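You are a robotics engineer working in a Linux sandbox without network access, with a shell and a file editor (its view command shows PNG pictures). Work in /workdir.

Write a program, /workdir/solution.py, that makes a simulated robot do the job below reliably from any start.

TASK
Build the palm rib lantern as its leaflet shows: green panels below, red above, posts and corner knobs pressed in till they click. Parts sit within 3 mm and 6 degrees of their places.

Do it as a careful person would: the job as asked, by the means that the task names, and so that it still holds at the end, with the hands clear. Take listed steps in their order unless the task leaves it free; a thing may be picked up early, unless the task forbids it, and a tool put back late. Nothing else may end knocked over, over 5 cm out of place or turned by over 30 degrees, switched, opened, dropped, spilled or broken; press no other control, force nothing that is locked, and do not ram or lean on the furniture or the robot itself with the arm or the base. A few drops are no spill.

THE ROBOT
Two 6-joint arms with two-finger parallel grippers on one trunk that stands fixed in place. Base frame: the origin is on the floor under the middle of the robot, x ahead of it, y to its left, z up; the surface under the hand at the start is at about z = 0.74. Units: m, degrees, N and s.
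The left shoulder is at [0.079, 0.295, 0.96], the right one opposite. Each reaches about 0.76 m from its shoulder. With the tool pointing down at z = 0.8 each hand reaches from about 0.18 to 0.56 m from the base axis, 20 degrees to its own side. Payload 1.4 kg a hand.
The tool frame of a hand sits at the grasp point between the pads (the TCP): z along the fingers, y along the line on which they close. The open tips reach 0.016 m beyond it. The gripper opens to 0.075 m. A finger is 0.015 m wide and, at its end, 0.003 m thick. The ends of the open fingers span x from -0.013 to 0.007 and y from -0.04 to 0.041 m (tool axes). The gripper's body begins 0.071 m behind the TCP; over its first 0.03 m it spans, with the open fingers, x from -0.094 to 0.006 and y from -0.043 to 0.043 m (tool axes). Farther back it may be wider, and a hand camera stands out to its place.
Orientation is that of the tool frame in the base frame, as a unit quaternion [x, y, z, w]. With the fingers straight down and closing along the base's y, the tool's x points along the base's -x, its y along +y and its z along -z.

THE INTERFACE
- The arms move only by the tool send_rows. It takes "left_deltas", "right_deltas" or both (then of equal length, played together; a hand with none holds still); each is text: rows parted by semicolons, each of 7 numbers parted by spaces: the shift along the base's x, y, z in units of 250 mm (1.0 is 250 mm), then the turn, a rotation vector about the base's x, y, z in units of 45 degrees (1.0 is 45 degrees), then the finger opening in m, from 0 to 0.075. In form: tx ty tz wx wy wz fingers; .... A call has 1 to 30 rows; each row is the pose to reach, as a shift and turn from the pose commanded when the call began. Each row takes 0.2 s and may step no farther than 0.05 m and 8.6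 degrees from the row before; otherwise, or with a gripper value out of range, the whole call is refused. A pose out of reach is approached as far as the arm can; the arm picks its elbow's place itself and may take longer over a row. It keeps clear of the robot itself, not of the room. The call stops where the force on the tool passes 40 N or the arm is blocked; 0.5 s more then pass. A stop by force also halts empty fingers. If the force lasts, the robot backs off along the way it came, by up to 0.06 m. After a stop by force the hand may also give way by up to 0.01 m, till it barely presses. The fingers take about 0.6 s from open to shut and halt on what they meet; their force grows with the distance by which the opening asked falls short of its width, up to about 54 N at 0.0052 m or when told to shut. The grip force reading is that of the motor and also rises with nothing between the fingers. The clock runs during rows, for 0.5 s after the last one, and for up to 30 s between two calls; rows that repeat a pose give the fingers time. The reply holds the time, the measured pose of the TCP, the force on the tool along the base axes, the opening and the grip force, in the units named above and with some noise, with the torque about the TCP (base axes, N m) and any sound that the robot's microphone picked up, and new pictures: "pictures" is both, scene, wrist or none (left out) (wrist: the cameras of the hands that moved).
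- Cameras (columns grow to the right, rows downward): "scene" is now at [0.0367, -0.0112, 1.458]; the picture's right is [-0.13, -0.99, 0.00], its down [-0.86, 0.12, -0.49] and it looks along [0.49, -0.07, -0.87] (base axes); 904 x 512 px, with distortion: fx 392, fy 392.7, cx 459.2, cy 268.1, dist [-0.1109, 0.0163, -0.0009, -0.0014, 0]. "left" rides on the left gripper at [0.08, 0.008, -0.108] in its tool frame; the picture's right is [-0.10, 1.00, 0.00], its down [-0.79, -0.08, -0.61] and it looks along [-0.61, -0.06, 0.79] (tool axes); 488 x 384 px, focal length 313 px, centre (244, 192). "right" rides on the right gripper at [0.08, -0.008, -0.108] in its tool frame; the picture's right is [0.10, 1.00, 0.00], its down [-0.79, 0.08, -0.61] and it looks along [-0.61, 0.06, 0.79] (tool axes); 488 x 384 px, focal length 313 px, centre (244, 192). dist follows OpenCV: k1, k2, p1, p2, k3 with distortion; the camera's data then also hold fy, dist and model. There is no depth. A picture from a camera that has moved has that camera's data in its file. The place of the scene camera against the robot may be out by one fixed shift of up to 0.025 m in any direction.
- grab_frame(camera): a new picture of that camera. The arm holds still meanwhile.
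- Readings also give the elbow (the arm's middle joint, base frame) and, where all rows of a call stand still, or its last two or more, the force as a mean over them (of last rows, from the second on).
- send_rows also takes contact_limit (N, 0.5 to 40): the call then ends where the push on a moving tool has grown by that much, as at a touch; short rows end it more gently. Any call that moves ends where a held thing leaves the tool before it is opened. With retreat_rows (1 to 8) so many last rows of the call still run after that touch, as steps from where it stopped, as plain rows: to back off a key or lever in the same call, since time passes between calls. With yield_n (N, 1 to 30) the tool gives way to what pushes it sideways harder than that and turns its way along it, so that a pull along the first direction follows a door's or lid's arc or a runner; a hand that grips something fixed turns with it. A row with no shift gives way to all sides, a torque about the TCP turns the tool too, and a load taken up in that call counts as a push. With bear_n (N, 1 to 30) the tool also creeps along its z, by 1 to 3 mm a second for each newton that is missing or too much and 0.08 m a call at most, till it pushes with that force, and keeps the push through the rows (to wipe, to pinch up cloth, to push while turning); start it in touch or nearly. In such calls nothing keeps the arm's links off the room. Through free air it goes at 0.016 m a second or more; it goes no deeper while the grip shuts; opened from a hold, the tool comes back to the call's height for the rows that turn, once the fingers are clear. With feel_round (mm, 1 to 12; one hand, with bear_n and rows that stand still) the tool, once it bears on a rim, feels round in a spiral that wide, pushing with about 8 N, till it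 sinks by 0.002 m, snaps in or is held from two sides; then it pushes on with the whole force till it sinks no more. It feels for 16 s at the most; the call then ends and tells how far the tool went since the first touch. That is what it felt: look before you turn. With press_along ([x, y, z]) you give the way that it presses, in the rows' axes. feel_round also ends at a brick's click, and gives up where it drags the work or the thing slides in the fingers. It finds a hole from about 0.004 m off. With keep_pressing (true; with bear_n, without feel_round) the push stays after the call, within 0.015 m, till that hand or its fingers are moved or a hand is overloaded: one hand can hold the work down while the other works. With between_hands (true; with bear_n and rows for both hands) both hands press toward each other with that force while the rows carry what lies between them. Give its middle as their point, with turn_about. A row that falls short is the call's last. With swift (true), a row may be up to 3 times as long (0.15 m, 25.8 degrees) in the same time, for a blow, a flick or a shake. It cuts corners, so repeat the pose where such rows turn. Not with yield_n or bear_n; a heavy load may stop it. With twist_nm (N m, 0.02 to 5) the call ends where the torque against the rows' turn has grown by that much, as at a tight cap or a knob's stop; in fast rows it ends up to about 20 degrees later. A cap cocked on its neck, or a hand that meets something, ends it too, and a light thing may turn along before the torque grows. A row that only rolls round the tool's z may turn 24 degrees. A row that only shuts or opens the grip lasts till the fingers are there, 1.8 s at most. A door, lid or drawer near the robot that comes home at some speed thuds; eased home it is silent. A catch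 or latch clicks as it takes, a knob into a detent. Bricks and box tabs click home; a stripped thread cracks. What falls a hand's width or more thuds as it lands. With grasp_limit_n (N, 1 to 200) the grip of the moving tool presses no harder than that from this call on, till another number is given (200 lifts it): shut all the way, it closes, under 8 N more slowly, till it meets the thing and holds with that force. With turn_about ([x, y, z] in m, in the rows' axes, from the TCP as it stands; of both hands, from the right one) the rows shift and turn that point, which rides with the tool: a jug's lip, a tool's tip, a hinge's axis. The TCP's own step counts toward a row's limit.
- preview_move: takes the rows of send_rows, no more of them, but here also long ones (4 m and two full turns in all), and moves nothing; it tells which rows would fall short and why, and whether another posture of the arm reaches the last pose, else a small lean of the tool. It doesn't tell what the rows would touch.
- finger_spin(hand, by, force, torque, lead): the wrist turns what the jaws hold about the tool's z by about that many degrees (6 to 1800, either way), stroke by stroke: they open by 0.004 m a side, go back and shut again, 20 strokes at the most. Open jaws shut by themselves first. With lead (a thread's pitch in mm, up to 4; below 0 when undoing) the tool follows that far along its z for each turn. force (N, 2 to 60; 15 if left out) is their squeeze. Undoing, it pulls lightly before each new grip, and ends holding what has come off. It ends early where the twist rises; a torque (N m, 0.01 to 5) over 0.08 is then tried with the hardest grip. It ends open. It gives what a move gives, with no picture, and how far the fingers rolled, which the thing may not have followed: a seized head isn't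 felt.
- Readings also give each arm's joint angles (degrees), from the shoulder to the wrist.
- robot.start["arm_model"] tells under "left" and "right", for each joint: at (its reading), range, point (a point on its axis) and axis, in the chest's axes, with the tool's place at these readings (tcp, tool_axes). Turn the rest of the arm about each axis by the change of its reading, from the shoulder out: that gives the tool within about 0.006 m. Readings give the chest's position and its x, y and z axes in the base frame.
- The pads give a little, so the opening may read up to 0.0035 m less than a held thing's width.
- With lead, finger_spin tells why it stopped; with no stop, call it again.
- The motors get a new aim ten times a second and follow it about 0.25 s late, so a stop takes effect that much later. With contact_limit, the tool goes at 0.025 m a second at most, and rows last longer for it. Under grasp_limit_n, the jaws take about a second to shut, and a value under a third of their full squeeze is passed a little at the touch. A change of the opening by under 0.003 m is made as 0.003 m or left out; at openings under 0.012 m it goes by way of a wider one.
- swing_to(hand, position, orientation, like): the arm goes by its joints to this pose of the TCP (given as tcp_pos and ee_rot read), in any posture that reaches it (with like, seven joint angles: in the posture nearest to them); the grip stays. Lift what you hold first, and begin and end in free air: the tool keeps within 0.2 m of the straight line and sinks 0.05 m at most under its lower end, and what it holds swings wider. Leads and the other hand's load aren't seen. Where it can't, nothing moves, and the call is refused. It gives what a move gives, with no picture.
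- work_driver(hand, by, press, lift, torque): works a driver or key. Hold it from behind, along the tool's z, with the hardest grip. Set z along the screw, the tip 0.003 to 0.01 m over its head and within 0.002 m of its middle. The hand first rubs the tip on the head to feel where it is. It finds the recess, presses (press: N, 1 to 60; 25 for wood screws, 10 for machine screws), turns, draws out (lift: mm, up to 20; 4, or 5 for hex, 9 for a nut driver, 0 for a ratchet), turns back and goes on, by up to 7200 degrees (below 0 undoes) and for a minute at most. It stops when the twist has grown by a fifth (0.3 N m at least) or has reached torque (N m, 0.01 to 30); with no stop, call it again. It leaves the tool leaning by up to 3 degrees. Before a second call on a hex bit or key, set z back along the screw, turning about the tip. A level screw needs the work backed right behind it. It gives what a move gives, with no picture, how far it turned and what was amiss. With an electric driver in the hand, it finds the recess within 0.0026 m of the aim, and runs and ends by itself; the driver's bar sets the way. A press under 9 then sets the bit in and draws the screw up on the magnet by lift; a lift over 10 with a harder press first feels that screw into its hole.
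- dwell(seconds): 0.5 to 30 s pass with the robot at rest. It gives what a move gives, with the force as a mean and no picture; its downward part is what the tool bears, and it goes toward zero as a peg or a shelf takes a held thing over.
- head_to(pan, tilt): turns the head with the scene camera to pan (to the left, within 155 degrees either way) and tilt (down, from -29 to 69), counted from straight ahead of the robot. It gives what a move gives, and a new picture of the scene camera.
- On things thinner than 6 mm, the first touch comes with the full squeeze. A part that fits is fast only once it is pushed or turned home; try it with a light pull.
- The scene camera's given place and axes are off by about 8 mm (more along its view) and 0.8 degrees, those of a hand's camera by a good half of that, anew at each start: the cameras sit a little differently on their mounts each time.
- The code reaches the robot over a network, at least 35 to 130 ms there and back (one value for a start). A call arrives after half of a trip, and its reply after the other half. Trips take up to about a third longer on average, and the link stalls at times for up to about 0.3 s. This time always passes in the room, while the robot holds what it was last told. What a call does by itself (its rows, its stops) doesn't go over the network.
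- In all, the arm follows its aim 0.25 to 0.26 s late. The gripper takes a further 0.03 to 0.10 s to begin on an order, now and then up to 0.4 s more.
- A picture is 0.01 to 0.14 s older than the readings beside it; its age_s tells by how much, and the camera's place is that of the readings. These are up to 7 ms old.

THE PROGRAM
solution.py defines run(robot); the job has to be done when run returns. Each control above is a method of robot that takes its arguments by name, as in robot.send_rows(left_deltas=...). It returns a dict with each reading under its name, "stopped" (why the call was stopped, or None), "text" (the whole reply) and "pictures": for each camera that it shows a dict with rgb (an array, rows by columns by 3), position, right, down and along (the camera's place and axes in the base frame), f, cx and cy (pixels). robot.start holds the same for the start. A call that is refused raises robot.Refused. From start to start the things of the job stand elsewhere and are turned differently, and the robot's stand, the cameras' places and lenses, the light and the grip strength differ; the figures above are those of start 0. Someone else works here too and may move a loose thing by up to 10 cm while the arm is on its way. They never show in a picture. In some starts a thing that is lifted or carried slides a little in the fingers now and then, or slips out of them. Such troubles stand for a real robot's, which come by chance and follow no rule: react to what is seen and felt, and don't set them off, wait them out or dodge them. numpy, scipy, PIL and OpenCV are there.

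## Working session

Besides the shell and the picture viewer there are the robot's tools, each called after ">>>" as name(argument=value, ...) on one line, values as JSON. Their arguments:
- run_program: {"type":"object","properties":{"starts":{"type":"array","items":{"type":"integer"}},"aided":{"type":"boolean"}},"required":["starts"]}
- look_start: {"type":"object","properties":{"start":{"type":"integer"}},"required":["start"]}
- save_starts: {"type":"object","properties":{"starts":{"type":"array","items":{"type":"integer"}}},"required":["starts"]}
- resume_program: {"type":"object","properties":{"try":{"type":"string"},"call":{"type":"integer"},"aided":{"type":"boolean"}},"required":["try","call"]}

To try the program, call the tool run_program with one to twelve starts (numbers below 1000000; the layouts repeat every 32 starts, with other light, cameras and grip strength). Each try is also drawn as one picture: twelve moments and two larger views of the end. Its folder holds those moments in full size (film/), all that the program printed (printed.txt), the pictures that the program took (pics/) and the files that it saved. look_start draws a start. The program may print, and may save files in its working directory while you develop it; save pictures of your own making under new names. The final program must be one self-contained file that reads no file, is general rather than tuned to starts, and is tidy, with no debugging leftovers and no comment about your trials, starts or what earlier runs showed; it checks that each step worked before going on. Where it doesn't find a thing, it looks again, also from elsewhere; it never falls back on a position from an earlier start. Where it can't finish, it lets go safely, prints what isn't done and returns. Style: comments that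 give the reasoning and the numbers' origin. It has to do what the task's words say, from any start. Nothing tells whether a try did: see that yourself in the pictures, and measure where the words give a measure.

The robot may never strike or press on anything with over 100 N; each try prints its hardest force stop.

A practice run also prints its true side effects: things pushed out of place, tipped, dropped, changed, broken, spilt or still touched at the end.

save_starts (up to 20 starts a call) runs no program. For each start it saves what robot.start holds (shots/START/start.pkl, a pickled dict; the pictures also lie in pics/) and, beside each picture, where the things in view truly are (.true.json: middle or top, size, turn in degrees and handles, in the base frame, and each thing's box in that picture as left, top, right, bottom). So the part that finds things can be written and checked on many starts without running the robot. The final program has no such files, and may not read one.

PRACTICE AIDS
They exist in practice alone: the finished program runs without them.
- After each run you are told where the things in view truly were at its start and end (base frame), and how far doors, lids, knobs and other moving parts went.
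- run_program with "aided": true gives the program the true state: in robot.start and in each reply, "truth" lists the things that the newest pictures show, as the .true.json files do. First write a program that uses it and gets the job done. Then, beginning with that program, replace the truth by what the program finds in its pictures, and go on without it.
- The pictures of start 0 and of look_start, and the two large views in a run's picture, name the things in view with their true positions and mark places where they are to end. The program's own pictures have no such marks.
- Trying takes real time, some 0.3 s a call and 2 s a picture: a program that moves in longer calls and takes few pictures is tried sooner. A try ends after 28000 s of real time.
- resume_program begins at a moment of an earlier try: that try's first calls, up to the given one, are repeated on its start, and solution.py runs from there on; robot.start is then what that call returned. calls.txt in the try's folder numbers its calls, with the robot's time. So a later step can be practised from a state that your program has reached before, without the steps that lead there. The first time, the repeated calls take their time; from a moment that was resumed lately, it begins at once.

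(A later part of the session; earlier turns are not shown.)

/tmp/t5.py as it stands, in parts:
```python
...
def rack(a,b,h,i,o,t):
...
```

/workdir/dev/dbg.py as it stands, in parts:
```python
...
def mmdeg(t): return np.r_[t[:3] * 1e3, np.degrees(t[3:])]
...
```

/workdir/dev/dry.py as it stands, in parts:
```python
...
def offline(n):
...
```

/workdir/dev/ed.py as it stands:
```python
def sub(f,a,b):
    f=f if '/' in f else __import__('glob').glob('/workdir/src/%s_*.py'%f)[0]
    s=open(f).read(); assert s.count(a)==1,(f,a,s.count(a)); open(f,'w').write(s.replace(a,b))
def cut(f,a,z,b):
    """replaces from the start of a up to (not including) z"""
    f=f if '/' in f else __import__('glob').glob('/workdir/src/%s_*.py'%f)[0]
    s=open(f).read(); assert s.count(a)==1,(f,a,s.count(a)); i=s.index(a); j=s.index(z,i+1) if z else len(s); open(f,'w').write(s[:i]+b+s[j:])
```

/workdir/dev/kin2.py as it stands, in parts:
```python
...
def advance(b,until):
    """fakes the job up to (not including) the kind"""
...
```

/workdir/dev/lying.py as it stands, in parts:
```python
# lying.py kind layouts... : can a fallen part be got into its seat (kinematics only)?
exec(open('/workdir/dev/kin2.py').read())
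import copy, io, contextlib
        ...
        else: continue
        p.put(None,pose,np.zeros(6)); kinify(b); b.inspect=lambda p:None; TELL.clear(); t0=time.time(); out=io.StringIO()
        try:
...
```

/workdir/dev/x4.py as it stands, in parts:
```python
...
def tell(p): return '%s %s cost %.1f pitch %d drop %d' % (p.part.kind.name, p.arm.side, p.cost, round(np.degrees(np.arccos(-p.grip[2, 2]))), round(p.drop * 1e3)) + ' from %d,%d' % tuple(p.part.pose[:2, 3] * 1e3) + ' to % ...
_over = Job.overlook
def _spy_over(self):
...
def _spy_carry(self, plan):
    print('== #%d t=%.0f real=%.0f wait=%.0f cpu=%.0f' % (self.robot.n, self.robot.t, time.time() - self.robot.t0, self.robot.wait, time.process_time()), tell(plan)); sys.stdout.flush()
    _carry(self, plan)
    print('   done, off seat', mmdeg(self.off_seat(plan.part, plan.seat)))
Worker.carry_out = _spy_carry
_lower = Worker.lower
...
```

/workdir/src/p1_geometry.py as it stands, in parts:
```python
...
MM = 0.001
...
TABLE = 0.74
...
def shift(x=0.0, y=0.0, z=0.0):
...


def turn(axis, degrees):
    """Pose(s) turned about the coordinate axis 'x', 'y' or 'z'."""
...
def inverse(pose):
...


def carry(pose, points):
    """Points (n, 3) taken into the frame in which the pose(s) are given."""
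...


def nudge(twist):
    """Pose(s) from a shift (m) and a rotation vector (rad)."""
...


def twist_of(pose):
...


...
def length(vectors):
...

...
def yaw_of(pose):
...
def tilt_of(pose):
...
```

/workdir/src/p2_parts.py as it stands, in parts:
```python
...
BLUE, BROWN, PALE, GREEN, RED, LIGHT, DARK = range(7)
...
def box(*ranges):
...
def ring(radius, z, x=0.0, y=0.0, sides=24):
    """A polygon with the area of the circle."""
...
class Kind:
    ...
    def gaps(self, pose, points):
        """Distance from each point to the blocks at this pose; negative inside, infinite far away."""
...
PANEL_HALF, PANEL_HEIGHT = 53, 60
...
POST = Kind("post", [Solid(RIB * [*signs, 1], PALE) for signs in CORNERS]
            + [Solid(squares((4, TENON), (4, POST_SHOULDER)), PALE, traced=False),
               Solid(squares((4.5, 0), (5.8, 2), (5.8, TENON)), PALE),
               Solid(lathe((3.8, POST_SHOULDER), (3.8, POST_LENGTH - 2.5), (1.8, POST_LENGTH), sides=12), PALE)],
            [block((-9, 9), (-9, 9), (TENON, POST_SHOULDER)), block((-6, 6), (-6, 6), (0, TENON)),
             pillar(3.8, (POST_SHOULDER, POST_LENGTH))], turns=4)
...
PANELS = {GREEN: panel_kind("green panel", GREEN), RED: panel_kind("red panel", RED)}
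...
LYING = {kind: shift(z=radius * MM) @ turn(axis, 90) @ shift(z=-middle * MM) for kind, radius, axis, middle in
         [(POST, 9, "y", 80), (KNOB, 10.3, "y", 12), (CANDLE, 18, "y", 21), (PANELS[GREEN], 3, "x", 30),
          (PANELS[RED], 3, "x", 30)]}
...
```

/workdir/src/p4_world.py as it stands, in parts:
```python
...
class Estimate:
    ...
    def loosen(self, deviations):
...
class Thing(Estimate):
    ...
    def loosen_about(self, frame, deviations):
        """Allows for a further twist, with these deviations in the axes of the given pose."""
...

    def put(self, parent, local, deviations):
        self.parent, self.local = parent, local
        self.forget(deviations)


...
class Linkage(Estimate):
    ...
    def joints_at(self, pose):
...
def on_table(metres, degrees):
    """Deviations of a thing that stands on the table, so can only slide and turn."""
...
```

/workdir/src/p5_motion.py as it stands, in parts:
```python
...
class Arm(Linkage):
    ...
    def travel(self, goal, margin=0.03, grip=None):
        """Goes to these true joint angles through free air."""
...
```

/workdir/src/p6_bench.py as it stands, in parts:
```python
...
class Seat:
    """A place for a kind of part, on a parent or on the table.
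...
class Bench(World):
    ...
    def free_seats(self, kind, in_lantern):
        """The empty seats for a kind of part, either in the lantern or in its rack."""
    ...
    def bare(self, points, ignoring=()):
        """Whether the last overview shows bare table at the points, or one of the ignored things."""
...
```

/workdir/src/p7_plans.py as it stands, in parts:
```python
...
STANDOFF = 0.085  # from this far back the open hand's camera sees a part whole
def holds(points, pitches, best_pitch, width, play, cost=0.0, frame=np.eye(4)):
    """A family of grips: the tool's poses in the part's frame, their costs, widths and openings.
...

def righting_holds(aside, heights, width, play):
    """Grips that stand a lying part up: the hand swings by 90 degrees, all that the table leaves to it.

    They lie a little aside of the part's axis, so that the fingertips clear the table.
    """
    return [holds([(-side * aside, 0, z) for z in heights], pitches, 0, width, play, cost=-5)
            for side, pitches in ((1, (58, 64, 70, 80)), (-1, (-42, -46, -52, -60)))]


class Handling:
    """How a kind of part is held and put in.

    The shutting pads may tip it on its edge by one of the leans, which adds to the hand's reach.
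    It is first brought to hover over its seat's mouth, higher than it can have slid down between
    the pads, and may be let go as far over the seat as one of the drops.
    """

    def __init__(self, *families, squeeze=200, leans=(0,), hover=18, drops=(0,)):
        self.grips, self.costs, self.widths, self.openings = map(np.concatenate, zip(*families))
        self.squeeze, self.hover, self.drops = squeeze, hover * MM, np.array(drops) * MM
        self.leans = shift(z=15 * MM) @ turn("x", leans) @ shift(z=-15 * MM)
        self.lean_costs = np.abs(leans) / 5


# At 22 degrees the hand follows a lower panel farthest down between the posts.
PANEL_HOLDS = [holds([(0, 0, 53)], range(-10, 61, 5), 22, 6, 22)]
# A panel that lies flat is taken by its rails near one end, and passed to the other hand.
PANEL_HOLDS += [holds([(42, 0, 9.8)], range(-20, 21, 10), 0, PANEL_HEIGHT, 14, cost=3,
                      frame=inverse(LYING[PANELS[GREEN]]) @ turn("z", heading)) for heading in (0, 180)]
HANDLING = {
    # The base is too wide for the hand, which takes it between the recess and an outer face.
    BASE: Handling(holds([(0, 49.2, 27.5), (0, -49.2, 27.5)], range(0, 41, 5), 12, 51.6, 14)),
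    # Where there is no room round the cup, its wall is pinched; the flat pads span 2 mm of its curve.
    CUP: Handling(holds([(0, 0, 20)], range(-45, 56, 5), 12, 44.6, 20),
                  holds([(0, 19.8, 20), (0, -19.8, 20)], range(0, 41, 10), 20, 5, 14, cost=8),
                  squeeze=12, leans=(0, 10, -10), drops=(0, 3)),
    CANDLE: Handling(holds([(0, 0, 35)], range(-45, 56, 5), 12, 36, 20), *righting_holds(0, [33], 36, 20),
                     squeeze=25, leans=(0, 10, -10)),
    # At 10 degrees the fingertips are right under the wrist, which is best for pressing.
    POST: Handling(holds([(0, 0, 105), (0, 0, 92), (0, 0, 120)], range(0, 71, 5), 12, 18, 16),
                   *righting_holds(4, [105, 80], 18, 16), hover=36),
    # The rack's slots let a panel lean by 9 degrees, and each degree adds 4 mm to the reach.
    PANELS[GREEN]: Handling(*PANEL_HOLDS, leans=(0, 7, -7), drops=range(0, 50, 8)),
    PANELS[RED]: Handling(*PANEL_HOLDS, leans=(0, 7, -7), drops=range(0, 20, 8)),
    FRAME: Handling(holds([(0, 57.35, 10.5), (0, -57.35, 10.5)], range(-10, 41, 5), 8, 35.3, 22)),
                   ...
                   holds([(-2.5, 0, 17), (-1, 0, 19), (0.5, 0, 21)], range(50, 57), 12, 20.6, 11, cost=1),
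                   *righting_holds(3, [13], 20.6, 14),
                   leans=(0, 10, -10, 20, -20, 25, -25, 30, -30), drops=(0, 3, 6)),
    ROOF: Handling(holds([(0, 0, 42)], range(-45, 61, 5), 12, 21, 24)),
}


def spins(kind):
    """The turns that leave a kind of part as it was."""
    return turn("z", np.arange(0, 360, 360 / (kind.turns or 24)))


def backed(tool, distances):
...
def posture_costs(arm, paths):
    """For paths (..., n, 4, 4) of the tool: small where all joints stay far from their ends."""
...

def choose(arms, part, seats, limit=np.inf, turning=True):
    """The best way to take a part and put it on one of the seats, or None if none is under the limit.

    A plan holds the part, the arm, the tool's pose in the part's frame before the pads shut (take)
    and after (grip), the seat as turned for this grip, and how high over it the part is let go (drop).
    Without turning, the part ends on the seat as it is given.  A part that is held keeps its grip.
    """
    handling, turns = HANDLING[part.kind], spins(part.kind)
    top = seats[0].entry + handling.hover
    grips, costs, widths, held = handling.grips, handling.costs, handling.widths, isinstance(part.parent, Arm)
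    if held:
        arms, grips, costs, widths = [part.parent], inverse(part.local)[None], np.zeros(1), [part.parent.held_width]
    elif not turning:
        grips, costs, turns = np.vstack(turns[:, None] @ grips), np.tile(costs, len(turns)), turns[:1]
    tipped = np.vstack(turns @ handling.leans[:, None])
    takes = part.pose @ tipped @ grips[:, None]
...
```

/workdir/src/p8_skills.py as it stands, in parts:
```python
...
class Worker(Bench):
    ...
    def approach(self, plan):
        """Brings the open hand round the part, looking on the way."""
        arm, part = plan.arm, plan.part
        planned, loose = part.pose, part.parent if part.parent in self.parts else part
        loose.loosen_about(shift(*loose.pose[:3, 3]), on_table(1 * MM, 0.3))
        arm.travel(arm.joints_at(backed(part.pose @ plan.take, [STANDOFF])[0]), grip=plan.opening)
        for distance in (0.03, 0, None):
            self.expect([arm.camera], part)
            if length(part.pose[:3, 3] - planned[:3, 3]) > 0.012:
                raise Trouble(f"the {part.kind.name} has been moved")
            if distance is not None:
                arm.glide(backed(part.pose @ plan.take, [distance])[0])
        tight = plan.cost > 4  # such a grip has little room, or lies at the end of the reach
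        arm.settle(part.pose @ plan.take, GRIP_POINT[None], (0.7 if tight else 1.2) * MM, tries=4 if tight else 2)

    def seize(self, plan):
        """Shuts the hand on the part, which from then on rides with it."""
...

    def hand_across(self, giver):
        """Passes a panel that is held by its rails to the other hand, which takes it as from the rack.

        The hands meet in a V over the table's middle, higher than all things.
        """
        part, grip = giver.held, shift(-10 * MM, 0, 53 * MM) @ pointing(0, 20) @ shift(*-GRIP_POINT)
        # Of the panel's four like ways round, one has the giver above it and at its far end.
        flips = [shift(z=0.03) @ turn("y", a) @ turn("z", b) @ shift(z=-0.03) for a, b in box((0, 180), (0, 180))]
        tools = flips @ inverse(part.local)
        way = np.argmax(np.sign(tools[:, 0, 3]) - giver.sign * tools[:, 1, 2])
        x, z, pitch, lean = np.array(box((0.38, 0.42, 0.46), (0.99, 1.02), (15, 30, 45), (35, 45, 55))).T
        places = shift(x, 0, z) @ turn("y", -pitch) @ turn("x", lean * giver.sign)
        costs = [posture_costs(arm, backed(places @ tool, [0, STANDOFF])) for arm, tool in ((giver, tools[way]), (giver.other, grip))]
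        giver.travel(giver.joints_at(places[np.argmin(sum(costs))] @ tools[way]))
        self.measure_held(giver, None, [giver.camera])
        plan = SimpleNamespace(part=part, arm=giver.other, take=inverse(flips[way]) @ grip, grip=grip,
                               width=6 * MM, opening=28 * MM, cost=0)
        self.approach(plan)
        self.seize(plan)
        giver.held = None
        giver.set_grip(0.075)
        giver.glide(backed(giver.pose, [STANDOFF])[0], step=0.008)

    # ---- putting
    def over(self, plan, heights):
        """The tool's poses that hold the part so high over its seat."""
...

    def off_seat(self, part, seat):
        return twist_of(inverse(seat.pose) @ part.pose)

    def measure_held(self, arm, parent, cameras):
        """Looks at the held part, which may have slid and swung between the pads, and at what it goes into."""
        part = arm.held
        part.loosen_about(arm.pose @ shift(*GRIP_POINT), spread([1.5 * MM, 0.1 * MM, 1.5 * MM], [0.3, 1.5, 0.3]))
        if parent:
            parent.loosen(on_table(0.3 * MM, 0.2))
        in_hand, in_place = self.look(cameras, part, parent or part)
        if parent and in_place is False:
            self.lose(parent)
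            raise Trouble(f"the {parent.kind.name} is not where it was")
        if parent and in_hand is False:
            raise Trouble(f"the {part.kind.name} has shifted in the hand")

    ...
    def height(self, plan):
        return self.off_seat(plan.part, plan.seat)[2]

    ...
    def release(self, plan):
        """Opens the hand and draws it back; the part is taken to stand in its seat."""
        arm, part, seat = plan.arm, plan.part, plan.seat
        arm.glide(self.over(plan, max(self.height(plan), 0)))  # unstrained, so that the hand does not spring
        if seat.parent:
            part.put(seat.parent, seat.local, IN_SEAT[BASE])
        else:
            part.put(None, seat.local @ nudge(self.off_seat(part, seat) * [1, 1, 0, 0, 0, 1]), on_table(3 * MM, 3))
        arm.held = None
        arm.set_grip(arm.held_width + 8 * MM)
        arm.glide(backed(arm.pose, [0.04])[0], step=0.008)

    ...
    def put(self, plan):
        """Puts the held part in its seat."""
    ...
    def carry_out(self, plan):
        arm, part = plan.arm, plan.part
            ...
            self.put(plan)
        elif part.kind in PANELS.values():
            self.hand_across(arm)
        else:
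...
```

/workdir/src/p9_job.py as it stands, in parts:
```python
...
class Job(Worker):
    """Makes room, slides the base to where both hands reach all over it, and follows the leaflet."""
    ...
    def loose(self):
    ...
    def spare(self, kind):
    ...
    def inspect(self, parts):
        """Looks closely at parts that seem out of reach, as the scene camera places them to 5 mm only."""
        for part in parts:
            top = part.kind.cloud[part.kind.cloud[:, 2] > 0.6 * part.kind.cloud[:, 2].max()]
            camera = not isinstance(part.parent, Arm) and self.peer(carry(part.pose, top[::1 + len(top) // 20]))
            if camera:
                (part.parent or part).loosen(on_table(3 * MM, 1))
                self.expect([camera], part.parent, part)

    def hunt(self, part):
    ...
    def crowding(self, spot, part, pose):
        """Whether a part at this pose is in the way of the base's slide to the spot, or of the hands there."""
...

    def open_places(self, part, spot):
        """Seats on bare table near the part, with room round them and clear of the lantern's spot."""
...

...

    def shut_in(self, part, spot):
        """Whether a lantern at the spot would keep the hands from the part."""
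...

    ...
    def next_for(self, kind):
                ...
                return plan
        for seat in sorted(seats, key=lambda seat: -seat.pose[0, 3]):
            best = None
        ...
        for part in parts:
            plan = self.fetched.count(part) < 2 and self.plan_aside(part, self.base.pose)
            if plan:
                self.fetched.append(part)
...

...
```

View /tmp/m.png

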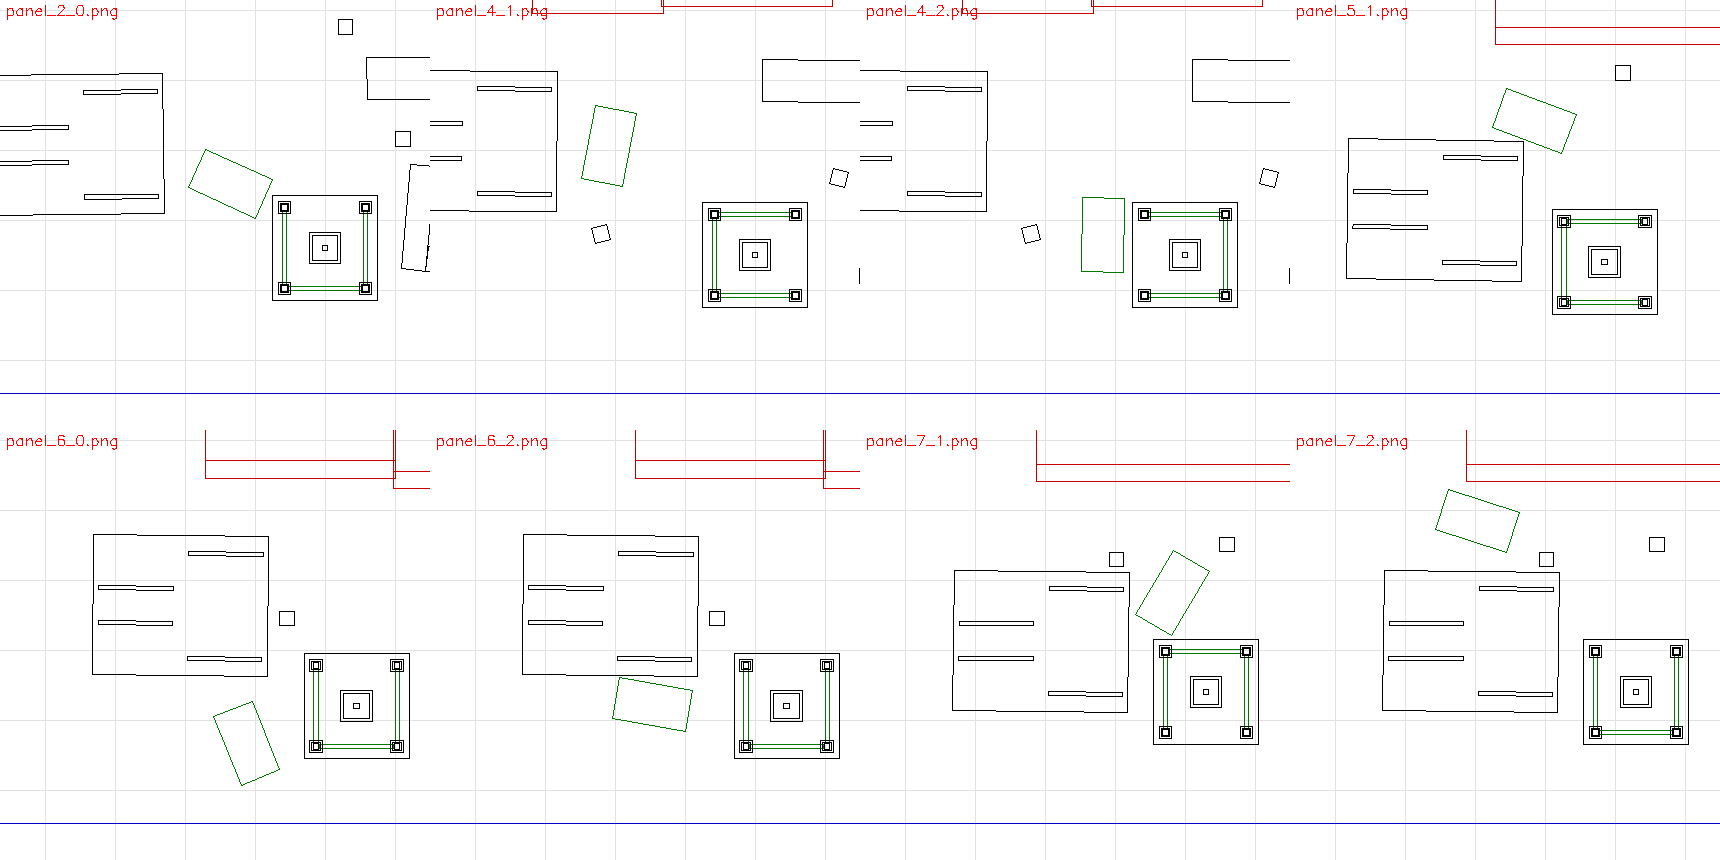

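```bash
cd /workdir; cat > /tmp/t2.py <<'E'
exec(open('/workdir/dev/kin2.py').read())
for n,at,ax in ((4,(506,209),-101),(6,(267,112),-68),(7,(584,196),-18),(2,(452,135),156)):
    b=offline(n); K=PANELS[GREEN]; advance(b,K); p=b.spare(K)[0]
    for t,s in zip(b.spare(K)[1:],b.free_seats(K,True)): t.put(b.base,s.local,np.zeros(6))
    pose=shift(at[0]/1e3,at[1]/1e3,TABLE)@turn('z',ax+90)@LYING[K]; p.put(None,pose,np.zeros(6))
    H=HANDLING[K]; print(n,np.degrees(np.arctan2(*pose[1::-1,2])))
    for arm in b.arms:
        for g in range(15,len(H.grips)):
            T=pose@H.grips[g]; W=backed(T,np.linspace(0,STANDOFF,5)); c=posture_costs(arm,W)
            if c<np.inf: print(' ',arm.side,g,(T[:3,3]*1e3).round(),round(float(c),1),arm.gaps(arm.joints_at(W),H.openings[g],[p],others=arm.PARKED)*1e3,arm.gaps(arm.joints_at(W),H.openings[g],[p],others=arm.PARKED,higher=.009)*1e3)
E
export OMP_NUM_THREADS=1 OPENBLAS_NUM_THREADS=1; python3 /tmp/t2.py
```

```text
4 -101.0
  left 18 [545. 201. 758.] 0.0 [ 0.53 21.46 42.39 56.68 60.  ] [ 9.53 30.46 49.39 59.43 60.  ]
  left 19 [544. 202. 757.] 0.0 [-0.45 19.51 39.48 52.9  60.  ] [ 8.55 28.51 46.88 59.62 60.  ]
6 -68.0
  left 15 [308. 128. 758.] 0.2 [-2.79 -0.99  1.8  16.28 30.2 ] [-2.79 -0.99  9.52 24.   37.99]
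  left 16 [306. 128. 758.] 0.2 [-2.11  1.36 15.62 30.37 44.5 ] [-2.11  8.46 22.61 37.44 51.39]
  left 17 [305. 127. 758.] 0.2 [-0.19 14.34 29.47 44.41 58.38] [ 5.84 20.93 35.77 50.45 60.  ]
  left 18 [304. 127. 758.] 0.3 [ 0.53 19.71 28.71 43.69 46.48] [ 9.53 23.79 35.23 47.99 48.36]
  left 19 [303. 126. 757.] 0.4 [-0.45 -1.25 -1.05 10.7  27.19] [ 5.55 -0.74  5.56 18.85 29.79]
  left 20 [226.  96. 758.] 0.8 [-57.42 -44.18 -44.46 -33.04 -34.58] [-48.42 -45.04 -41.81 -29.32 -34.58]
  left 21 [228.  96. 758.] 0.7 [-40.21 -43.82 -30.46 -18.67  -9.27] [-45.68 -42.48 -24.79 -13.66  -9.27]
  left 22 [229.  97. 758.] 0.8 [-44.66 -34.1  -16.7   -4.59  10.48] [-45.66 -25.1  -13.25   1.82  17.  ]
  left 23 [230.  97. 758.] 2.5 [-39.5  -20.8   -1.49  13.39  20.55] [-31.27 -13.51   4.02  18.21  24.12]
  right 18 [304. 127. 758.] 0.1 [ 0.53 21.46 33.04 40.14 37.02] [ 9.53 28.97 39.38 40.14 37.02]
  right 19 [303. 126. 757.] 0.2 [-0.45  3.88  3.31 13.78 17.84] [ 8.55  5.16  9.62 19.94 17.84]
7 -18.000000000000004
2 156.00000000000003
  left 15 [434.  95. 758.] 0.6 [-20.94 -21.35 -15.68  -5.93  -2.8 ] [-16.55 -18.11  -7.69  -4.3   -2.8 ]
  left 16 [435.  96. 758.] 0.5 [-22.43 -18.98  -8.19  -6.45  -0.9 ] [-22.43 -17.15  -8.19  -1.45  -0.9 ]
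  left 17 [435.  98. 758.] 0.5 [-41.35 -35.93 -26.7   -5.45  -2.69] [-37.2  -35.93 -17.7   -2.93   2.8 ]
  left 18 [436.  99. 758.] 0.6 [-22.54 -13.78  -8.07  -0.7    3.8 ] [-22.45 -11.92  -7.44  -0.7   11.79]
  left 19 [436. 100. 757.] 0.8 [-21.29 -14.64  -3.98  -3.04  16.72] [-21.9  -12.88  -1.69   5.41  25.38]
  left 20 [470. 175. 758.] 0.6 [-1.61  1.33  8.76 14.62 24.82] [-0.66  3.72 11.5  19.64 30.82]
  left 21 [469. 174. 758.] 0.5 [-1.38  2.79 10.27 22.26 35.42] [-0.21  6.19 15.95 28.58 40.94]
  left 22 [469. 172. 758.] 0.5 [-0.26  4.88 19.05 25.87 38.34] [ 2.85 10.66 21.93 30.45 44.99]
  left 23 [468. 171. 758.] 0.6 [-2.65 -6.02 -8.01 -7.    5.77] [-2.65 -6.02 -4.19 -2.44 14.24]
  left 24 [468. 170. 757.] 0.8 [-17.16 -23.72 -20.77 -15.06  -4.25] [-17.16 -23.72 -20.77 -10.71  -1.07]
```

```bash
cd /workdir; export OMP_NUM_THREADS=1 OPENBLAS_NUM_THREADS=1; sed -i "s/p.put(None,pose,np.zeros(6)); kinify(b);/p.put(None,pose,np.zeros(6)); kinify(b); b.robot.heard='click';/" dev/lying.py; (N=3 python3 dev/lying.py knob 0 1 2 3 4 5 6 7 > /tmp/l1.txt 2>&1 & N=3 python3 dev/lying.py candle 0 1 2 3 4 5 6 7 > /tmp/l2.txt 2>&1; wait); cut -c1-200 /tmp/l1.txt /tmp/l2.txt
```

```text
0 0 ok [315. -95.] axis -24 knoR:15.4/52>440,-139 knoR:0.4/20  3s
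0 1 FAIL [ 304. -120.] axis 72 {'Trouble: no knob can be reached.'} 22s
0 2 ok [ 403. -137.] axis 166 knoR:9.3/42/d6>320,-319 knoR:0.5/20  3s
1 0 ok [538. -64.] axis -162 knoR:9.3/42/d6>340,-239 knoR:0.1/15  3s
1 1 FAIL [ 399. -109.] axis 48 {'Trouble: no knob can be reached.'} 14s
1 2 ok [551. -74.] axis -139 knoR:7.0/42/d6>340,-239 knoR:0.1/15  2s
2 0 FAIL [545. -59.] axis -37 {'Trouble: no knob can be reached.'} 5s
2 1 ok [500. -23.] axis 62 knoL:9.9/42/d6>340,200 knoL:0.1/15  2s
2 2 FAIL [696. -71.] axis 176 {'Trouble: no knob can be reached.'} 50s
3 0 ok [ 314. -407.] axis -96 knoR:8.9/52>380,-520 knoR:0.1/10  2s
3 1 ok [318. 174.] axis 102 knoL:6.4/42/d6>340,400 knoL:0.4/20  2s
3 2 FAIL [423. 147.] axis -105 {'Trouble: no knob can be reached.'} 26s
4 0 FAIL [ 257. -147.] axis 63 {'Trouble: no knob can be reached.'} 19s
4 1 FAIL [292. 183.] axis -141 {'Trouble: no knob can be reached.'} 23s
4 2 FAIL [ 505. -177.] axis -15 {'Trouble: no knob can be reached.'} 4s
5 0 ok [ 277. -168.] axis 16 knoR:16.8/55/d6>380,-179 knoR:0.1/15  3s
5 1 ok [508.  58.] axis -56 knoR:10.7/42/d6>320,-199 knoR:0.1/15  3s
5 2 ok [ 324. -135.] axis -46 knoR:9.1/52>380,-139 knoR:0.1/15  2s
6 0 FAIL [ 490. -389.] axis -8 {'Trouble: no knob can be reached.'} 4s
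6 1 ok [ 604. -138.] axis -134 knoR:7.6/42/d6>320,-259 knoR:0.1/15  3s
6 2 ok [ 375. -209.] axis 50 knoR:14.3/80  3s
7 0 ok [ 435. -236.] axis -75 knoR:12.0/42/d6>280,-359 knoR:0.4/15  4s
7 1 ok [488.  27.] axis 72 knoL:6.9/42/d6>380,400 knoL:0.1/10  3s
7 2 FAIL [463. -46.] axis -177 {'Trouble: no knob can be reached.'} 40s
14 of 24
0 0 FAIL [276. 122.] axis 152 {'Trouble: no candle can be reached.'} 2s
0 1 ok [345. 133.] axis -138 canR:7.6/46>380,-239 canR:0.0/10  1s
0 2 ok [279. 108.] axis 129 canL:12.3/52  1s
1 0 FAIL [501.  95.] axis 112 {'Trouble: no candle can be reached.'} 2s
1 1 FAIL [469. 120.] axis 10 {'Trouble: no candle can be reached.'} 1s
1 2 FAIL [485.  80.] axis 94 {'Trouble: no candle can be reached.'} 2s
2 0 FAIL [455. -84.] axis 38 {'Trouble: no candle can be reached.'} 1s
2 1 ok [ 445. -313.] axis -179 canR:4.5/42  1s
2 2 ok [ 503. -266.] axis 109 canR:6.0/42>340,-319 canR:0.0/10  1s
3 0 ok [239. 291.] axis 34 canL:8.4/58>500,60 canL:0.0/10  1s
3 1 ok [264. 161.] axis 41 canL:7.4/58>500,60 canL:0.0/10  1s
3 2 ok [330. 171.] axis -94 canL:7.3/64  1s
4 0 FAIL [334. 206.] axis -164 {'Trouble: no candle can be reached.'} 3s
4 1 FAIL [282. 247.] axis -141 {'Trouble: no candle can be reached.'} 3s
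4 2 FAIL [327. 110.] axis 179 {'Trouble: no candle can be reached.'} 3s
5 0 FAIL [ 367. -100.] axis -0 {'Trouble: no candle can be reached.'} 1s
5 1 ok [ 350. -130.] axis -109 canR:4.6/42  1s
5 2 FAIL [ 412. -139.] axis -72 {'Trouble: no candle can be reached.'} 2s
6 0 FAIL [333. 246.] axis -54 {'Trouble: no candle can be reached.'} 2s
6 1 FAIL [257. 263.] axis 17 {'Trouble: no candle can be reached.'} 1s
6 2 FAIL [271. 239.] axis 38 {'Trouble: no candle can be reached.'} 1s
7 0 ok [ 304. -179.] axis 13 canR:9.9/64  1s
7 1 FAIL [ 223. -112.] axis -175 {'Trouble: no candle can be reached.'} 3s
7 2 ok [ 237. -136.] axis -56 canR:7.2/50>500,-139 canR:0.0/10  1s
10 of 24
```

```bash
cd /workdir; python3 - <<'E'
exec(open('/workdir/dev/ed.py').read())
cut('p7',"def righting_holds","class Handling",'''def righting_holds(aside, heights, width, play):
    """Grips on a lying part.  To stand it up the hand swings by 90 degrees, all that the table leaves to it.

    They lie a little aside of the part's axis, so that the fingertips clear the table.
    """
    return [holds([(-side * aside, 0, z) for z in heights], pitches, 0, width, play, cost=-5)
            for side, pitches in ((1, (58, 64, 70, 80, 95, 115)), (-1, (-42, -46, -52, -60, -75, -90)))]


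def rail_holds(heading, pitch):
    """Grips across the rails of a panel that lies flat, near one end, with the fingertips 2 mm over the table."""
    height = 2 + 8 * (np.cos(np.radians(pitch)) + abs(np.sin(np.radians(pitch))))
    return holds([(42, 0, height)], [pitch], 0, PANEL_HEIGHT, 14, cost=3, frame=inverse(LYING[PANELS[GREEN]]) @ turn("z", heading))


''')
cut('p7',"# At 22 degrees the hand follows","HANDLING = {",'''# At 22 degrees the hand follows a lower panel farthest down between the posts.
PANEL_HOLDS = [holds([(0, 0, 53)], range(-10, 61, 5), 22, 6, 22)]
PANEL_HOLDS += itertools.starmap(rail_holds, box((0, 180), range(-20, 41, 10)))
''')
sub('p7',"*righting_holds(4, [105, 80], 18, 16)","*righting_holds(4, [105, 80, 45], 18, 16)")
# level slides
sub('p4','''    def put(self, parent, local, deviations):''','''    def let_slide(self, metres, degrees):
        """Allows for a further slide and turn on the table."""
        self.loosen_about(shift(*self.pose[:3, 3]), on_table(metres, degrees))

    def put(self, parent, local, deviations):''')
sub('p8',"""        loose.loosen_about(shift(*loose.pose[:3, 3]), on_table(1 * MM, 0.3))
""","""        loose.let_slide(1 * MM, 0.3)
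""")
sub('p8',"parent.loosen(on_table(0.3 * MM, 0.2))","parent.let_slide(0.3 * MM, 0.2)")
sub('p8',"""    def off_seat(self, part, seat):
        return twist_of(inverse(seat.pose) @ part.pose)

""","")
sub('p8',"return self.off_seat(plan.part, plan.seat)[2]","return plan.part.pose[2, 3] - plan.seat.pose[2, 3]")
sub('p8',"""            part.put(None, seat.local @ nudge(self.off_seat(part, seat) * [1, 1, 0, 0, 0, 1]), on_table(3 * MM, 3))
""","""            part.put(None, shift(*(part.pose - seat.pose)[:2, 3]) @ seat.pose, np.zeros(6))
            part.let_slide(3 * MM, 3)
""")
sub('p9',"(part.parent or part).loosen(on_table(3 * MM, 1))","(part.parent or part).let_slide(3 * MM, 1)")
cut('p9',"    def open_places","    def shut_in",'''    def open_places(self, part, rest, spot):
        """Seats on bare table near the part, with room round them and clear of the lantern's spot.

        rest is how the part is to stand or lie, given at the origin.
        """
        places = np.array(box(np.arange(0.26, 0.54, 0.02), np.arange(-0.56, 0.56, 0.02), [TABLE]))
        reach = length(carry(rest, part.kind.cloud)[:, :2]).max()
        around = np.vstack([ring(radius, 0, sides=16) for radius in (reach / 2, reach + 0.012)])
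        places = places[self.bare(places[:, None] + around, [part]).all(1)]
        probes = (places[:, None] + around + 0.01 * Z).reshape(-1, 3)
        room = np.min([other.kind.gaps(other.pose, probes).reshape(-1, len(around)).min(1)
                       for other in self.things if other is not part and len(other.kind.blocks)], 0)
        places = places[(room > max(0.013, 0.043 - reach)) & (length(places - spot[:3, 3]) > reach + 0.14)]
        seats = []
        for place in places[np.argsort(length(places - part.pose[:3, 3]) + np.abs(places[:, 0] - 0.38))]:
            pose = shift(*place) @ rest
            if (len(seats) < 8 and all(length((pose - seat.pose)[:3, 3]) > 0.05 for seat in seats)
                    and not self.crowding(spot, part, pose)):
                seats.append(Seat(part.kind, None, pose))
        return seats

    def plan_aside(self, part, spot, limit=np.inf):
        """A plan to stand a part in its rack, or on the table clear of the lantern's spot."""
        racked = part.kind in (POST, *PANELS.values())
        seats = self.free_seats(part.kind, False) if racked else self.open_places(part, turn("z", yaw_of(part.pose)), spot)
        return choose(self.arms, part, seats, limit) if seats else None

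    def plan_lying(self, part):
        """A plan to lay a fallen part down elsewhere, so that it can be stood up from there."""
        lies, spot = part.local, self.base.pose
        for yaw in (180, 135, -135, 90, -90, 45, -45):
            for seat in self.open_places(part, turn("z", yaw) @ LYING[part.kind], spot)[:4]:
                part.local = seat.local
                onward = self.plan_aside(part, spot, limit=12)
                part.local = lies
                plan = onward and choose(self.arms, part, [seat])
                if plan:
                    return plan
        return None

''')
sub('p9',"""            plan = self.fetched.count(part) < 2 and self.plan_aside(part, self.base.pose)
""","""            lying = part.parent is None and tilt_of(part.pose) > 45
            plan = self.fetched.count(part) < 3 and (self.plan_aside(part, self.base.pose) or lying and self.plan_lying(part))
""")
sub('/workdir/dev/x4.py',"mmdeg(self.off_seat(plan.part, plan.seat)))\nWorker.carry_out","mmdeg(off_seat(plan)))\nWorker.carry_out")
sub('/workdir/dev/x4.py',"mmdeg(self.off_seat(plan.part, plan.seat))","mmdeg(off_seat(plan))")
sub('/workdir/dev/x4.py',"_over = Job.overlook","def off_seat(p): return twist_of(inverse(p.seat.pose) @ p.part.pose)\n_over = Job.overlook")
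E
grep -n "on_table" src/*.py | cut -c1-170; export OMP_NUM_THREADS=1 OPENBLAS_NUM_THREADS=1; (N=3 python3 dev/lying.py panel 0 1 2 3 4 5 6 7 > /tmp/l1.txt 2>&1 & N=3 python3 dev/lying.py post 0 1 2 3 4 5 6 7 > /tmp/l2.txt 2>&1; wait); cut -c1-200 /tmp/l1.txt /tmp/l2.txt
```

```text
src/p4_world.py:59:        self.loosen_about(shift(*self.pose[:3, 3]), on_table(metres, degrees))
src/p4_world.py:269:            self.covariance[thing.slots, thing.slots] = level @ np.diag(on_table(0.1, 4 * (len(rests) > 1)) ** 2) @ level.T
src/p4_world.py:283:def on_table(metres, degrees):
src/p6_bench.py:112:            (holder or thing).loosen_about(shift(*thing.pose[:3, 3]), on_table(0.012, 8))
src/p6_bench.py:176:    def find_on_table(self, thing, picture, camera, area, enough):
src/p6_bench.py:195:                                       or self.find_on_table(thing, picture, camera, area, enough)):
0 0 ok [424. 113.] axis -114 greL:4.2/90/d8>436,140 greR:2.1/20/d8  1s
0 1 ok [449. 163.] axis -4 greL:5.4/90/d8>418,165 greR:0.7/20/d8  1s
0 2 ok [435. 149.] axis -52 greL:4.3/90/d8>416,172 greR:0.8/20/d8  0s
1 0 ok [350. 480.] axis 128 greL:3.8/90/d8>368,456 greR:0.7/20/d8  0s
1 1 ok [318. 369.] axis -165 greL:4.7/90>346,376 greR:0.8/20/d8  0s
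1 2 ok [436. 113.] axis -116 greL:4.3/90/d8>448,139 greR:1.7/20/d8  1s
2 0 ok [452. 135.] axis 156 greL:18.3/90/d24>478,122 greR:2.6/20/d8  1s
2 1 ok [434. 159.] axis -117 greL:3.9/90/d8>447,185 greR:2.6/20/d8  0s
2 2 ok [455. 165.] axis 91 greL:4.3/90/d8>455,135 greR:0.8/20/d8  0s
3 0 ok [396. 142.] axis 161 greL:5.0/90/d8>424,132 greR:0.8/20/d8  0s
3 1 ok [388. 179.] axis 88 greL:3.9/90/d8>386,148 greR:0.8/20/d8  0s
3 2 ok [482. 100.] axis 164 greL:5.2/90/d8>511,91 greR:0.8/20/d8  1s
4 0 ok [443. 160.] axis -136 greL:4.0/90/d8>464,180 greR:2.0/20/d8  0s
4 1 ok [506. 209.] axis -101 greL:4.3/90/d8>511,237 greR:0.8/20/d8  0s
4 2 FAIL [378. 117.] axis 89 {'Trouble: no green panel can be reached.'} 1s
5 0 ok [558. 258.] axis 177 greL:7.4/90>588,257 greR:0.7/20/d8  1s
5 1 ok [541. 115.] axis -21 greL:9.0/90/d8>513,126 greR:0.8/20/d8  1s
6 0 ok [267. 112.] axis -68 greR:4.5/90/d8>255,139 greL:1.8/20/d8  1s
6 1 ok [501. -13.] axis 14 greR:5.7/90>472,-20 greL:1.8/20/d8  1s
6 2 ok [322. 146.] axis -10 greL:5.8/90>292,151 greR:1.1/20/d8  0s
7 0 ok [251. 129.] axis -1 greR:4.4/90/d8>220,129 greL:0.8/20/d8  2s
7 1 ok [482.  18.] axis 59 greL:5.7/90>466,-7 greR:0.8/20/d8  0s
7 2 FAIL [584. 196.] axis -18 {'Trouble: no green panel can be reached.'} 2s
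21 of 23
0 0 FAIL [455. -52.] axis -127 {'Trouble: no post can be reached.'} 1s
0 1 ok [455. -85.] axis 82 posL:12.6/64>548,-135 posR:0.5/20  1s
0 2 ok [ 470. -160.] axis -96 posR:6.5/42>547,-185 posR:0.4/15  1s
1 0 ok [509. -93.] axis 73 posR:14.9/95>416,-276 posR:6.4/42>547,-185 posR:0.4/15  2s
1 1 ok [496. -16.] axis 73 posL:8.9/64>548,-135 posR:0.5/20  1s
1 2 ok [ 440. -183.] axis 141 posR:8.1/46>547,-185 posR:0.5/20  1s
2 0 ok [ 517. -176.] axis -115 posR:12.8/58>603,-234 posR:1.2/25  1s
2 1 ok [ 529. -163.] axis -107 posR:10.1/64>603,-234 posR:1.5/25  1s
2 2 FAIL [ 552. -108.] axis 92 {'Trouble: no post can be reached.'} 9s
3 0 FAIL [527. -69.] axis 113 {'Trouble: no post can be reached.'} 9s
3 1 ok [479. -16.] axis -65 posR:8.3/80>598,-184 posR:1.7/25  1s
3 2 ok [474. -13.] axis -89 posR:10.6/58>598,-184 posR:1.7/25  1s
4 0 ok [472. -22.] axis -76 posR:8.0/70>597,-186 posR:1.2/25  1s
4 1 ok [477. -99.] axis -69 posR:9.0/42>600,-459 posR:11.4/46>598,-86 posR:6.1/30  1s
4 2 FAIL [532.  73.] axis -11 {'Trouble: no post can be reached.'} 4s
5 0 ok [ 371. -127.] axis -43 posR:7.4/70>497,-285 posR:0.1/15  1s
5 1 ok [ 338. -143.] axis 31 posR:12.0/80>416,-276 posL:6.4/42  2s
5 2 FAIL [423. -88.] axis 39 {'Trouble: no post can be reached.'} 3s
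6 0 FAIL [ 386. -155.] axis 50 {'Trouble: no post can be reached.'} 1s
6 1 ok [ 369. -215.] axis -168 posR:6.9/42>545,-385 posR:0.3/15  1s
6 2 FAIL [ 376. -138.] axis -2 {'Trouble: no post can be reached.'} 1s
7 0 ok [ 348. -182.] axis -139 posR:6.4/42>497,-336 posR:0.2/15  1s
7 1 ok [ 417. -150.] axis -145 posR:5.1/42>497,-236 posR:0.3/15  1s
7 2 FAIL [ 410. -150.] axis 159 {'Trouble: no post can be reached.'} 1s
16 of 24
```

```bash
cd /workdir; cat > /tmp/fs.py <<'E'
import cv2,glob,numpy as np,sys
fs=sorted(glob.glob('/tmp/fail_%s_*.png'%sys.argv[1]))[:8]; ims=[]
for f in fs:
    a=cv2.resize(cv2.imread(f)[100:560,60:920],None,fx=.55,fy=.55,interpolation=cv2.INTER_AREA); cv2.putText(a,f[10:],(5,15),0,.5,(0,0,255)); ims.append(a)
while len(ims)%3: ims.append(ims[0]*0)
cv2.imwrite('/tmp/m.png',np.vstack([np.hstack(ims[i:i+3]) for i in range(0,len(ims),3)]))
E
rm /tmp/fail_*; export OMP_NUM_THREADS=1 OPENBLAS_NUM_THREADS=1; N=3 python3 dev/lying.py post 0 2 3 4 5 6 7 > /tmp/l2.txt 2>&1; python3 /tmp/fs.py post
```

```text
(no output)
```

View /tmp/m.png

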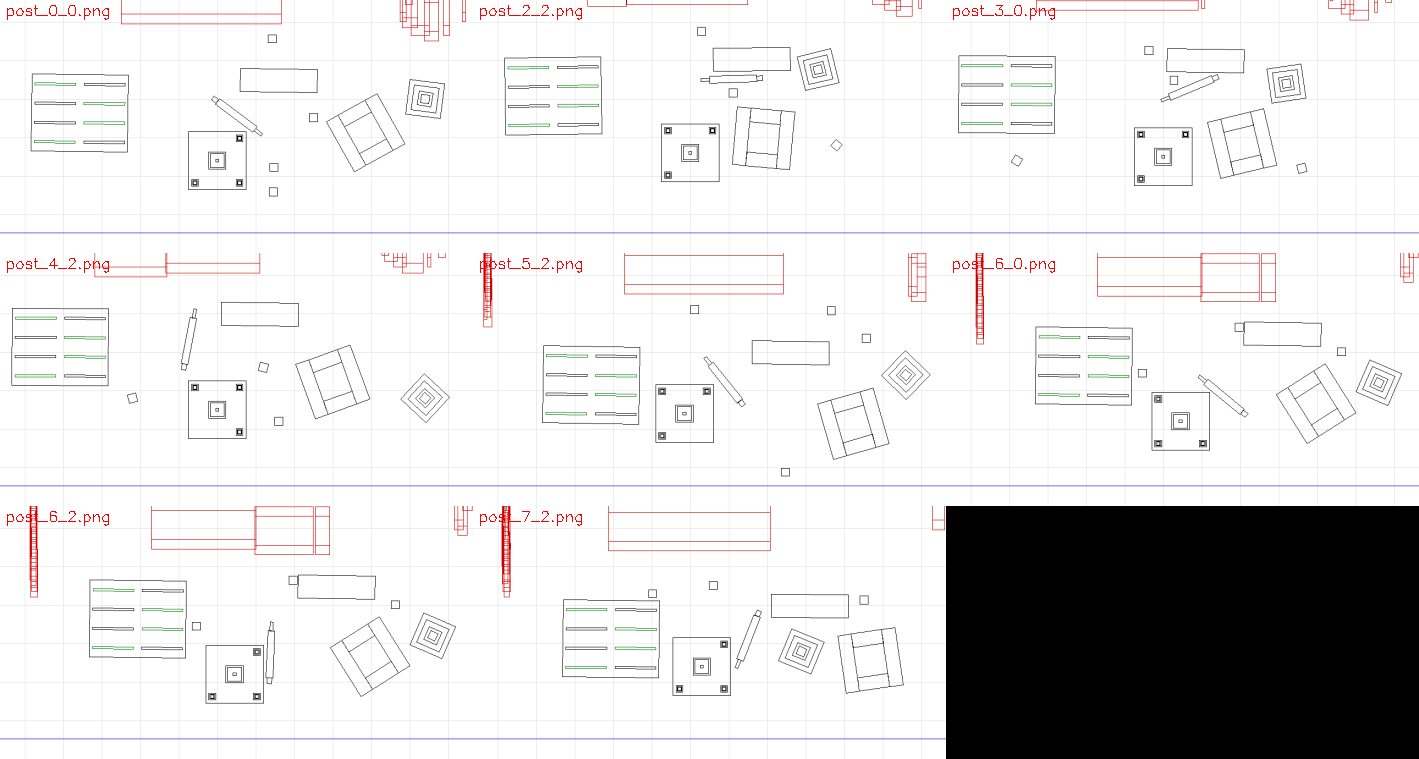

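```bash
cd /workdir; python3 - <<'E'
exec(open('/workdir/dev/ed.py').read())
cut('p7',"def righting_holds","class Handling",'''def righting_holds(aside, height, width, play):
    """Grips on a small part that lies.  To stand it up the hand swings by 90 degrees, all that the table
    leaves to it.  They lie a little aside of the part's axis, so that the fingertips clear the table."""
    return [holds([(-side * aside, 0, height)], pitches, 0, width, play, cost=-5)
            for side, pitches in ((1, (58, 64, 70, 80, 95, 115)), (-1, (-42, -46, -52, -60, -75, -90)))]


def flat_holds(kind, heading, places, pitches, width, clear):
    """Grips from above across a long part that lies, at places along it from its middle and with the
    fingertips' lowest corner so far clear of the table."""
    frame = inverse(LYING[kind]) @ turn("z", heading)
    depths = 8 * (np.cos(np.radians(pitches)) + np.abs(np.sin(np.radians(pitches))))
    return [holds([(x, 0, clear + depth) for x in places], [pitch], 10, width, 14, frame=frame)
            for pitch, depth in zip(pitches, depths)]


''')
cut('p7',"# At 22 degrees the hand follows","HANDLING = {",'''# At 22 degrees the hand follows a lower panel farthest down between the posts.
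PANEL_HOLDS = holds([(0, 0, 53)], range(-10, 61, 5), 22, 6, 22)
''')
sub('p7',"""12, 18, 16),
                   *righting_holds(4, [105, 80, 45], 18, 16), hover=36),""","""12, 18, 16), hover=36),""")
sub('p7',"righting_holds(0, [33], 36, 20)","righting_holds(0, 33, 36, 20)")
sub('p7',"righting_holds(3, [13], 20.6, 14)","righting_holds(3, 13, 20.6, 14)")
sub('p7',"PANELS[GREEN]: Handling(*PANEL_HOLDS","PANELS[GREEN]: Handling(PANEL_HOLDS")
sub('p7',"PANELS[RED]: Handling(*PANEL_HOLDS","PANELS[RED]: Handling(PANEL_HOLDS")
sub('p7',"""12, 21, 24)),
}
""","""12, 21, 24)),
}
# A fallen post or panel is picked up near one end, which leaves room for the other hand to take it over.
PICKING_UP = {POST: Handling(*flat_holds(POST, 0, (-40, -55), range(-20, 51, 10), 18, 3),
                             *flat_holds(POST, 180, (40, 55), range(-20, 31, 10), 18, 3))}
PICKING_UP.update({kind: Handling(*flat_holds(kind, 0, [42], range(-20, 41, 10), PANEL_HEIGHT, 2),
                                  *flat_holds(kind, 180, [42], range(-20, 41, 10), PANEL_HEIGHT, 2))
                   for kind in PANELS.values()})
""")
sub('p7',"def choose(arms, part, seats, limit=np.inf, turning=True):","def choose(arms, part, seats, limit=np.inf, turning=True, ways=HANDLING):")
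sub('p7',"handling, turns = HANDLING[part.kind], spins(part.kind)","handling, turns = ways[part.kind], spins(part.kind)")
cut('p8',"    def hand_across(self, giver):","        self.approach(plan)\n        self.seize(plan)\n        giver.held",'''    def hand_across(self, giver):
        """Passes a post or a panel that was picked up flat to the other hand, which takes it as from the rack.

        The hands meet in a V over the table's middle, higher than all things.
        """
        part = giver.held
        if part.kind is POST:
            alike, family = spins(POST), holds([(0, 0, 120)], [15], 15, 18, 16)
        else:
            alike = np.vstack([spins(part.kind), spins(part.kind) @ shift(z=PANEL_HEIGHT * MM) @ turn("y", 180)])
            family = holds([(-10, 0, 53)], [20], 20, 6, 22)
        (grip,), _, (width,), (opening,) = family
        # Of the four ways round that look alike, one has the giver above the part and at its far end.
        tools = alike @ inverse(part.local)
        way = np.argmax(10 * tools[:, 0, 3] - giver.sign * tools[:, 1, 2])
        x, z, yaw, pitch, lean = np.array(box((0.38, 0.42, 0.46), (1.0, 1.03), (-30, 0, 30), (15, 30, 45), (35, 45, 55))).T
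        places = shift(x, 0, z) @ turn("z", yaw) @ turn("y", -pitch) @ turn("x", lean * giver.sign) @ shift(z=0.02 - grip[2, 3])
        costs = [posture_costs(arm, backed(places @ tool, [0, STANDOFF])) for arm, tool in ((giver, tools[way]), (giver.other, grip))]
        giver.travel(giver.joints_at(places[np.argmin(sum(costs))] @ tools[way]))
        self.measure_held(giver, None, [giver.camera])
        plan = SimpleNamespace(part=part, arm=giver.other, take=inverse(alike[way]) @ grip, grip=grip,
                               width=width, opening=opening, cost=0)
''')
sub('p8',"        elif part.kind in PANELS.values():\n            self.hand_across(arm)","        elif part.kind in PICKING_UP:\n            self.hand_across(arm)")
cut('p9',"        for part in parts:\n            flat =","        for seat in sorted(seats",'''        for part in parts:
            # Once it is held, a part that was picked up flat has the fingers across its own z axis.
            flat = kind in PICKING_UP and (abs(part.local[2, 2]) < 0.7 if not held else part.parent.flat)
            plan = flat and choose(self.arms, part, [Seat(kind, None, part.pose)], turning=False, ways=PICKING_UP)
            if plan:
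                return plan
''')
E
sed -n '/def next_for(self/,/def get_clear/p' src/p9_job.py
```

```text
    def next_for(self, kind):
        """The next move towards filling the seats for a kind of part, the far ones first; None when all are done."""
        held = [arm.held for arm in self.arms if arm.held]
        for part, presses in self.unclicked.items():
            if part.parent is self.base and part not in self.lost and presses < 3 and not held:
                plan = choose(self.arms, part, [Seat(part.kind, self.base, part.local, 0.015, clicks=True)], turning=False)
                if plan:
                    return plan
        seats = self.free_seats(kind, True)
        if not seats:
            return None
        parts = held or [part for part in self.spare(kind) if part not in self.lost]
        for part in parts:
            # Once it is held, a part that was picked up flat has the fingers across its own z axis.
            flat = kind in PICKING_UP and (abs(part.local[2, 2]) < 0.7 if not held else part.parent.flat)
            plan = flat and choose(self.arms, part, [Seat(kind, None, part.pose)], turning=False, ways=PICKING_UP)
            if plan:
                return plan
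        for seat in sorted(seats, key=lambda seat: -seat.pose[0, 3]):
            best = None
            for part in sorted(parts, key=lambda part: length(part.pose[:3, 3] - seat.pose[:3, 3])):
                best = choose(self.arms, part, [seat], best.cost - 0.3 if best else np.inf) or best
            if best and (best.cost < 5 or best.part.parent or best.part in self.fetched):
                return best
        # Where no one grip suits both ends, the part is put down nearer by and taken afresh.
        for part in parts:
            lying = part.parent is None and tilt_of(part.pose) > 45
            plan = self.fetched.count(part) < 3 and (self.plan_aside(part, self.base.pose) or lying and self.plan_lying(part))
            if plan:
                self.fetched.append(part)
                return plan
        if best:
            return best
        self.inspect(parts)
        raise Trouble(f"no {kind.name} can be reached")

    def get_clear(self):
```

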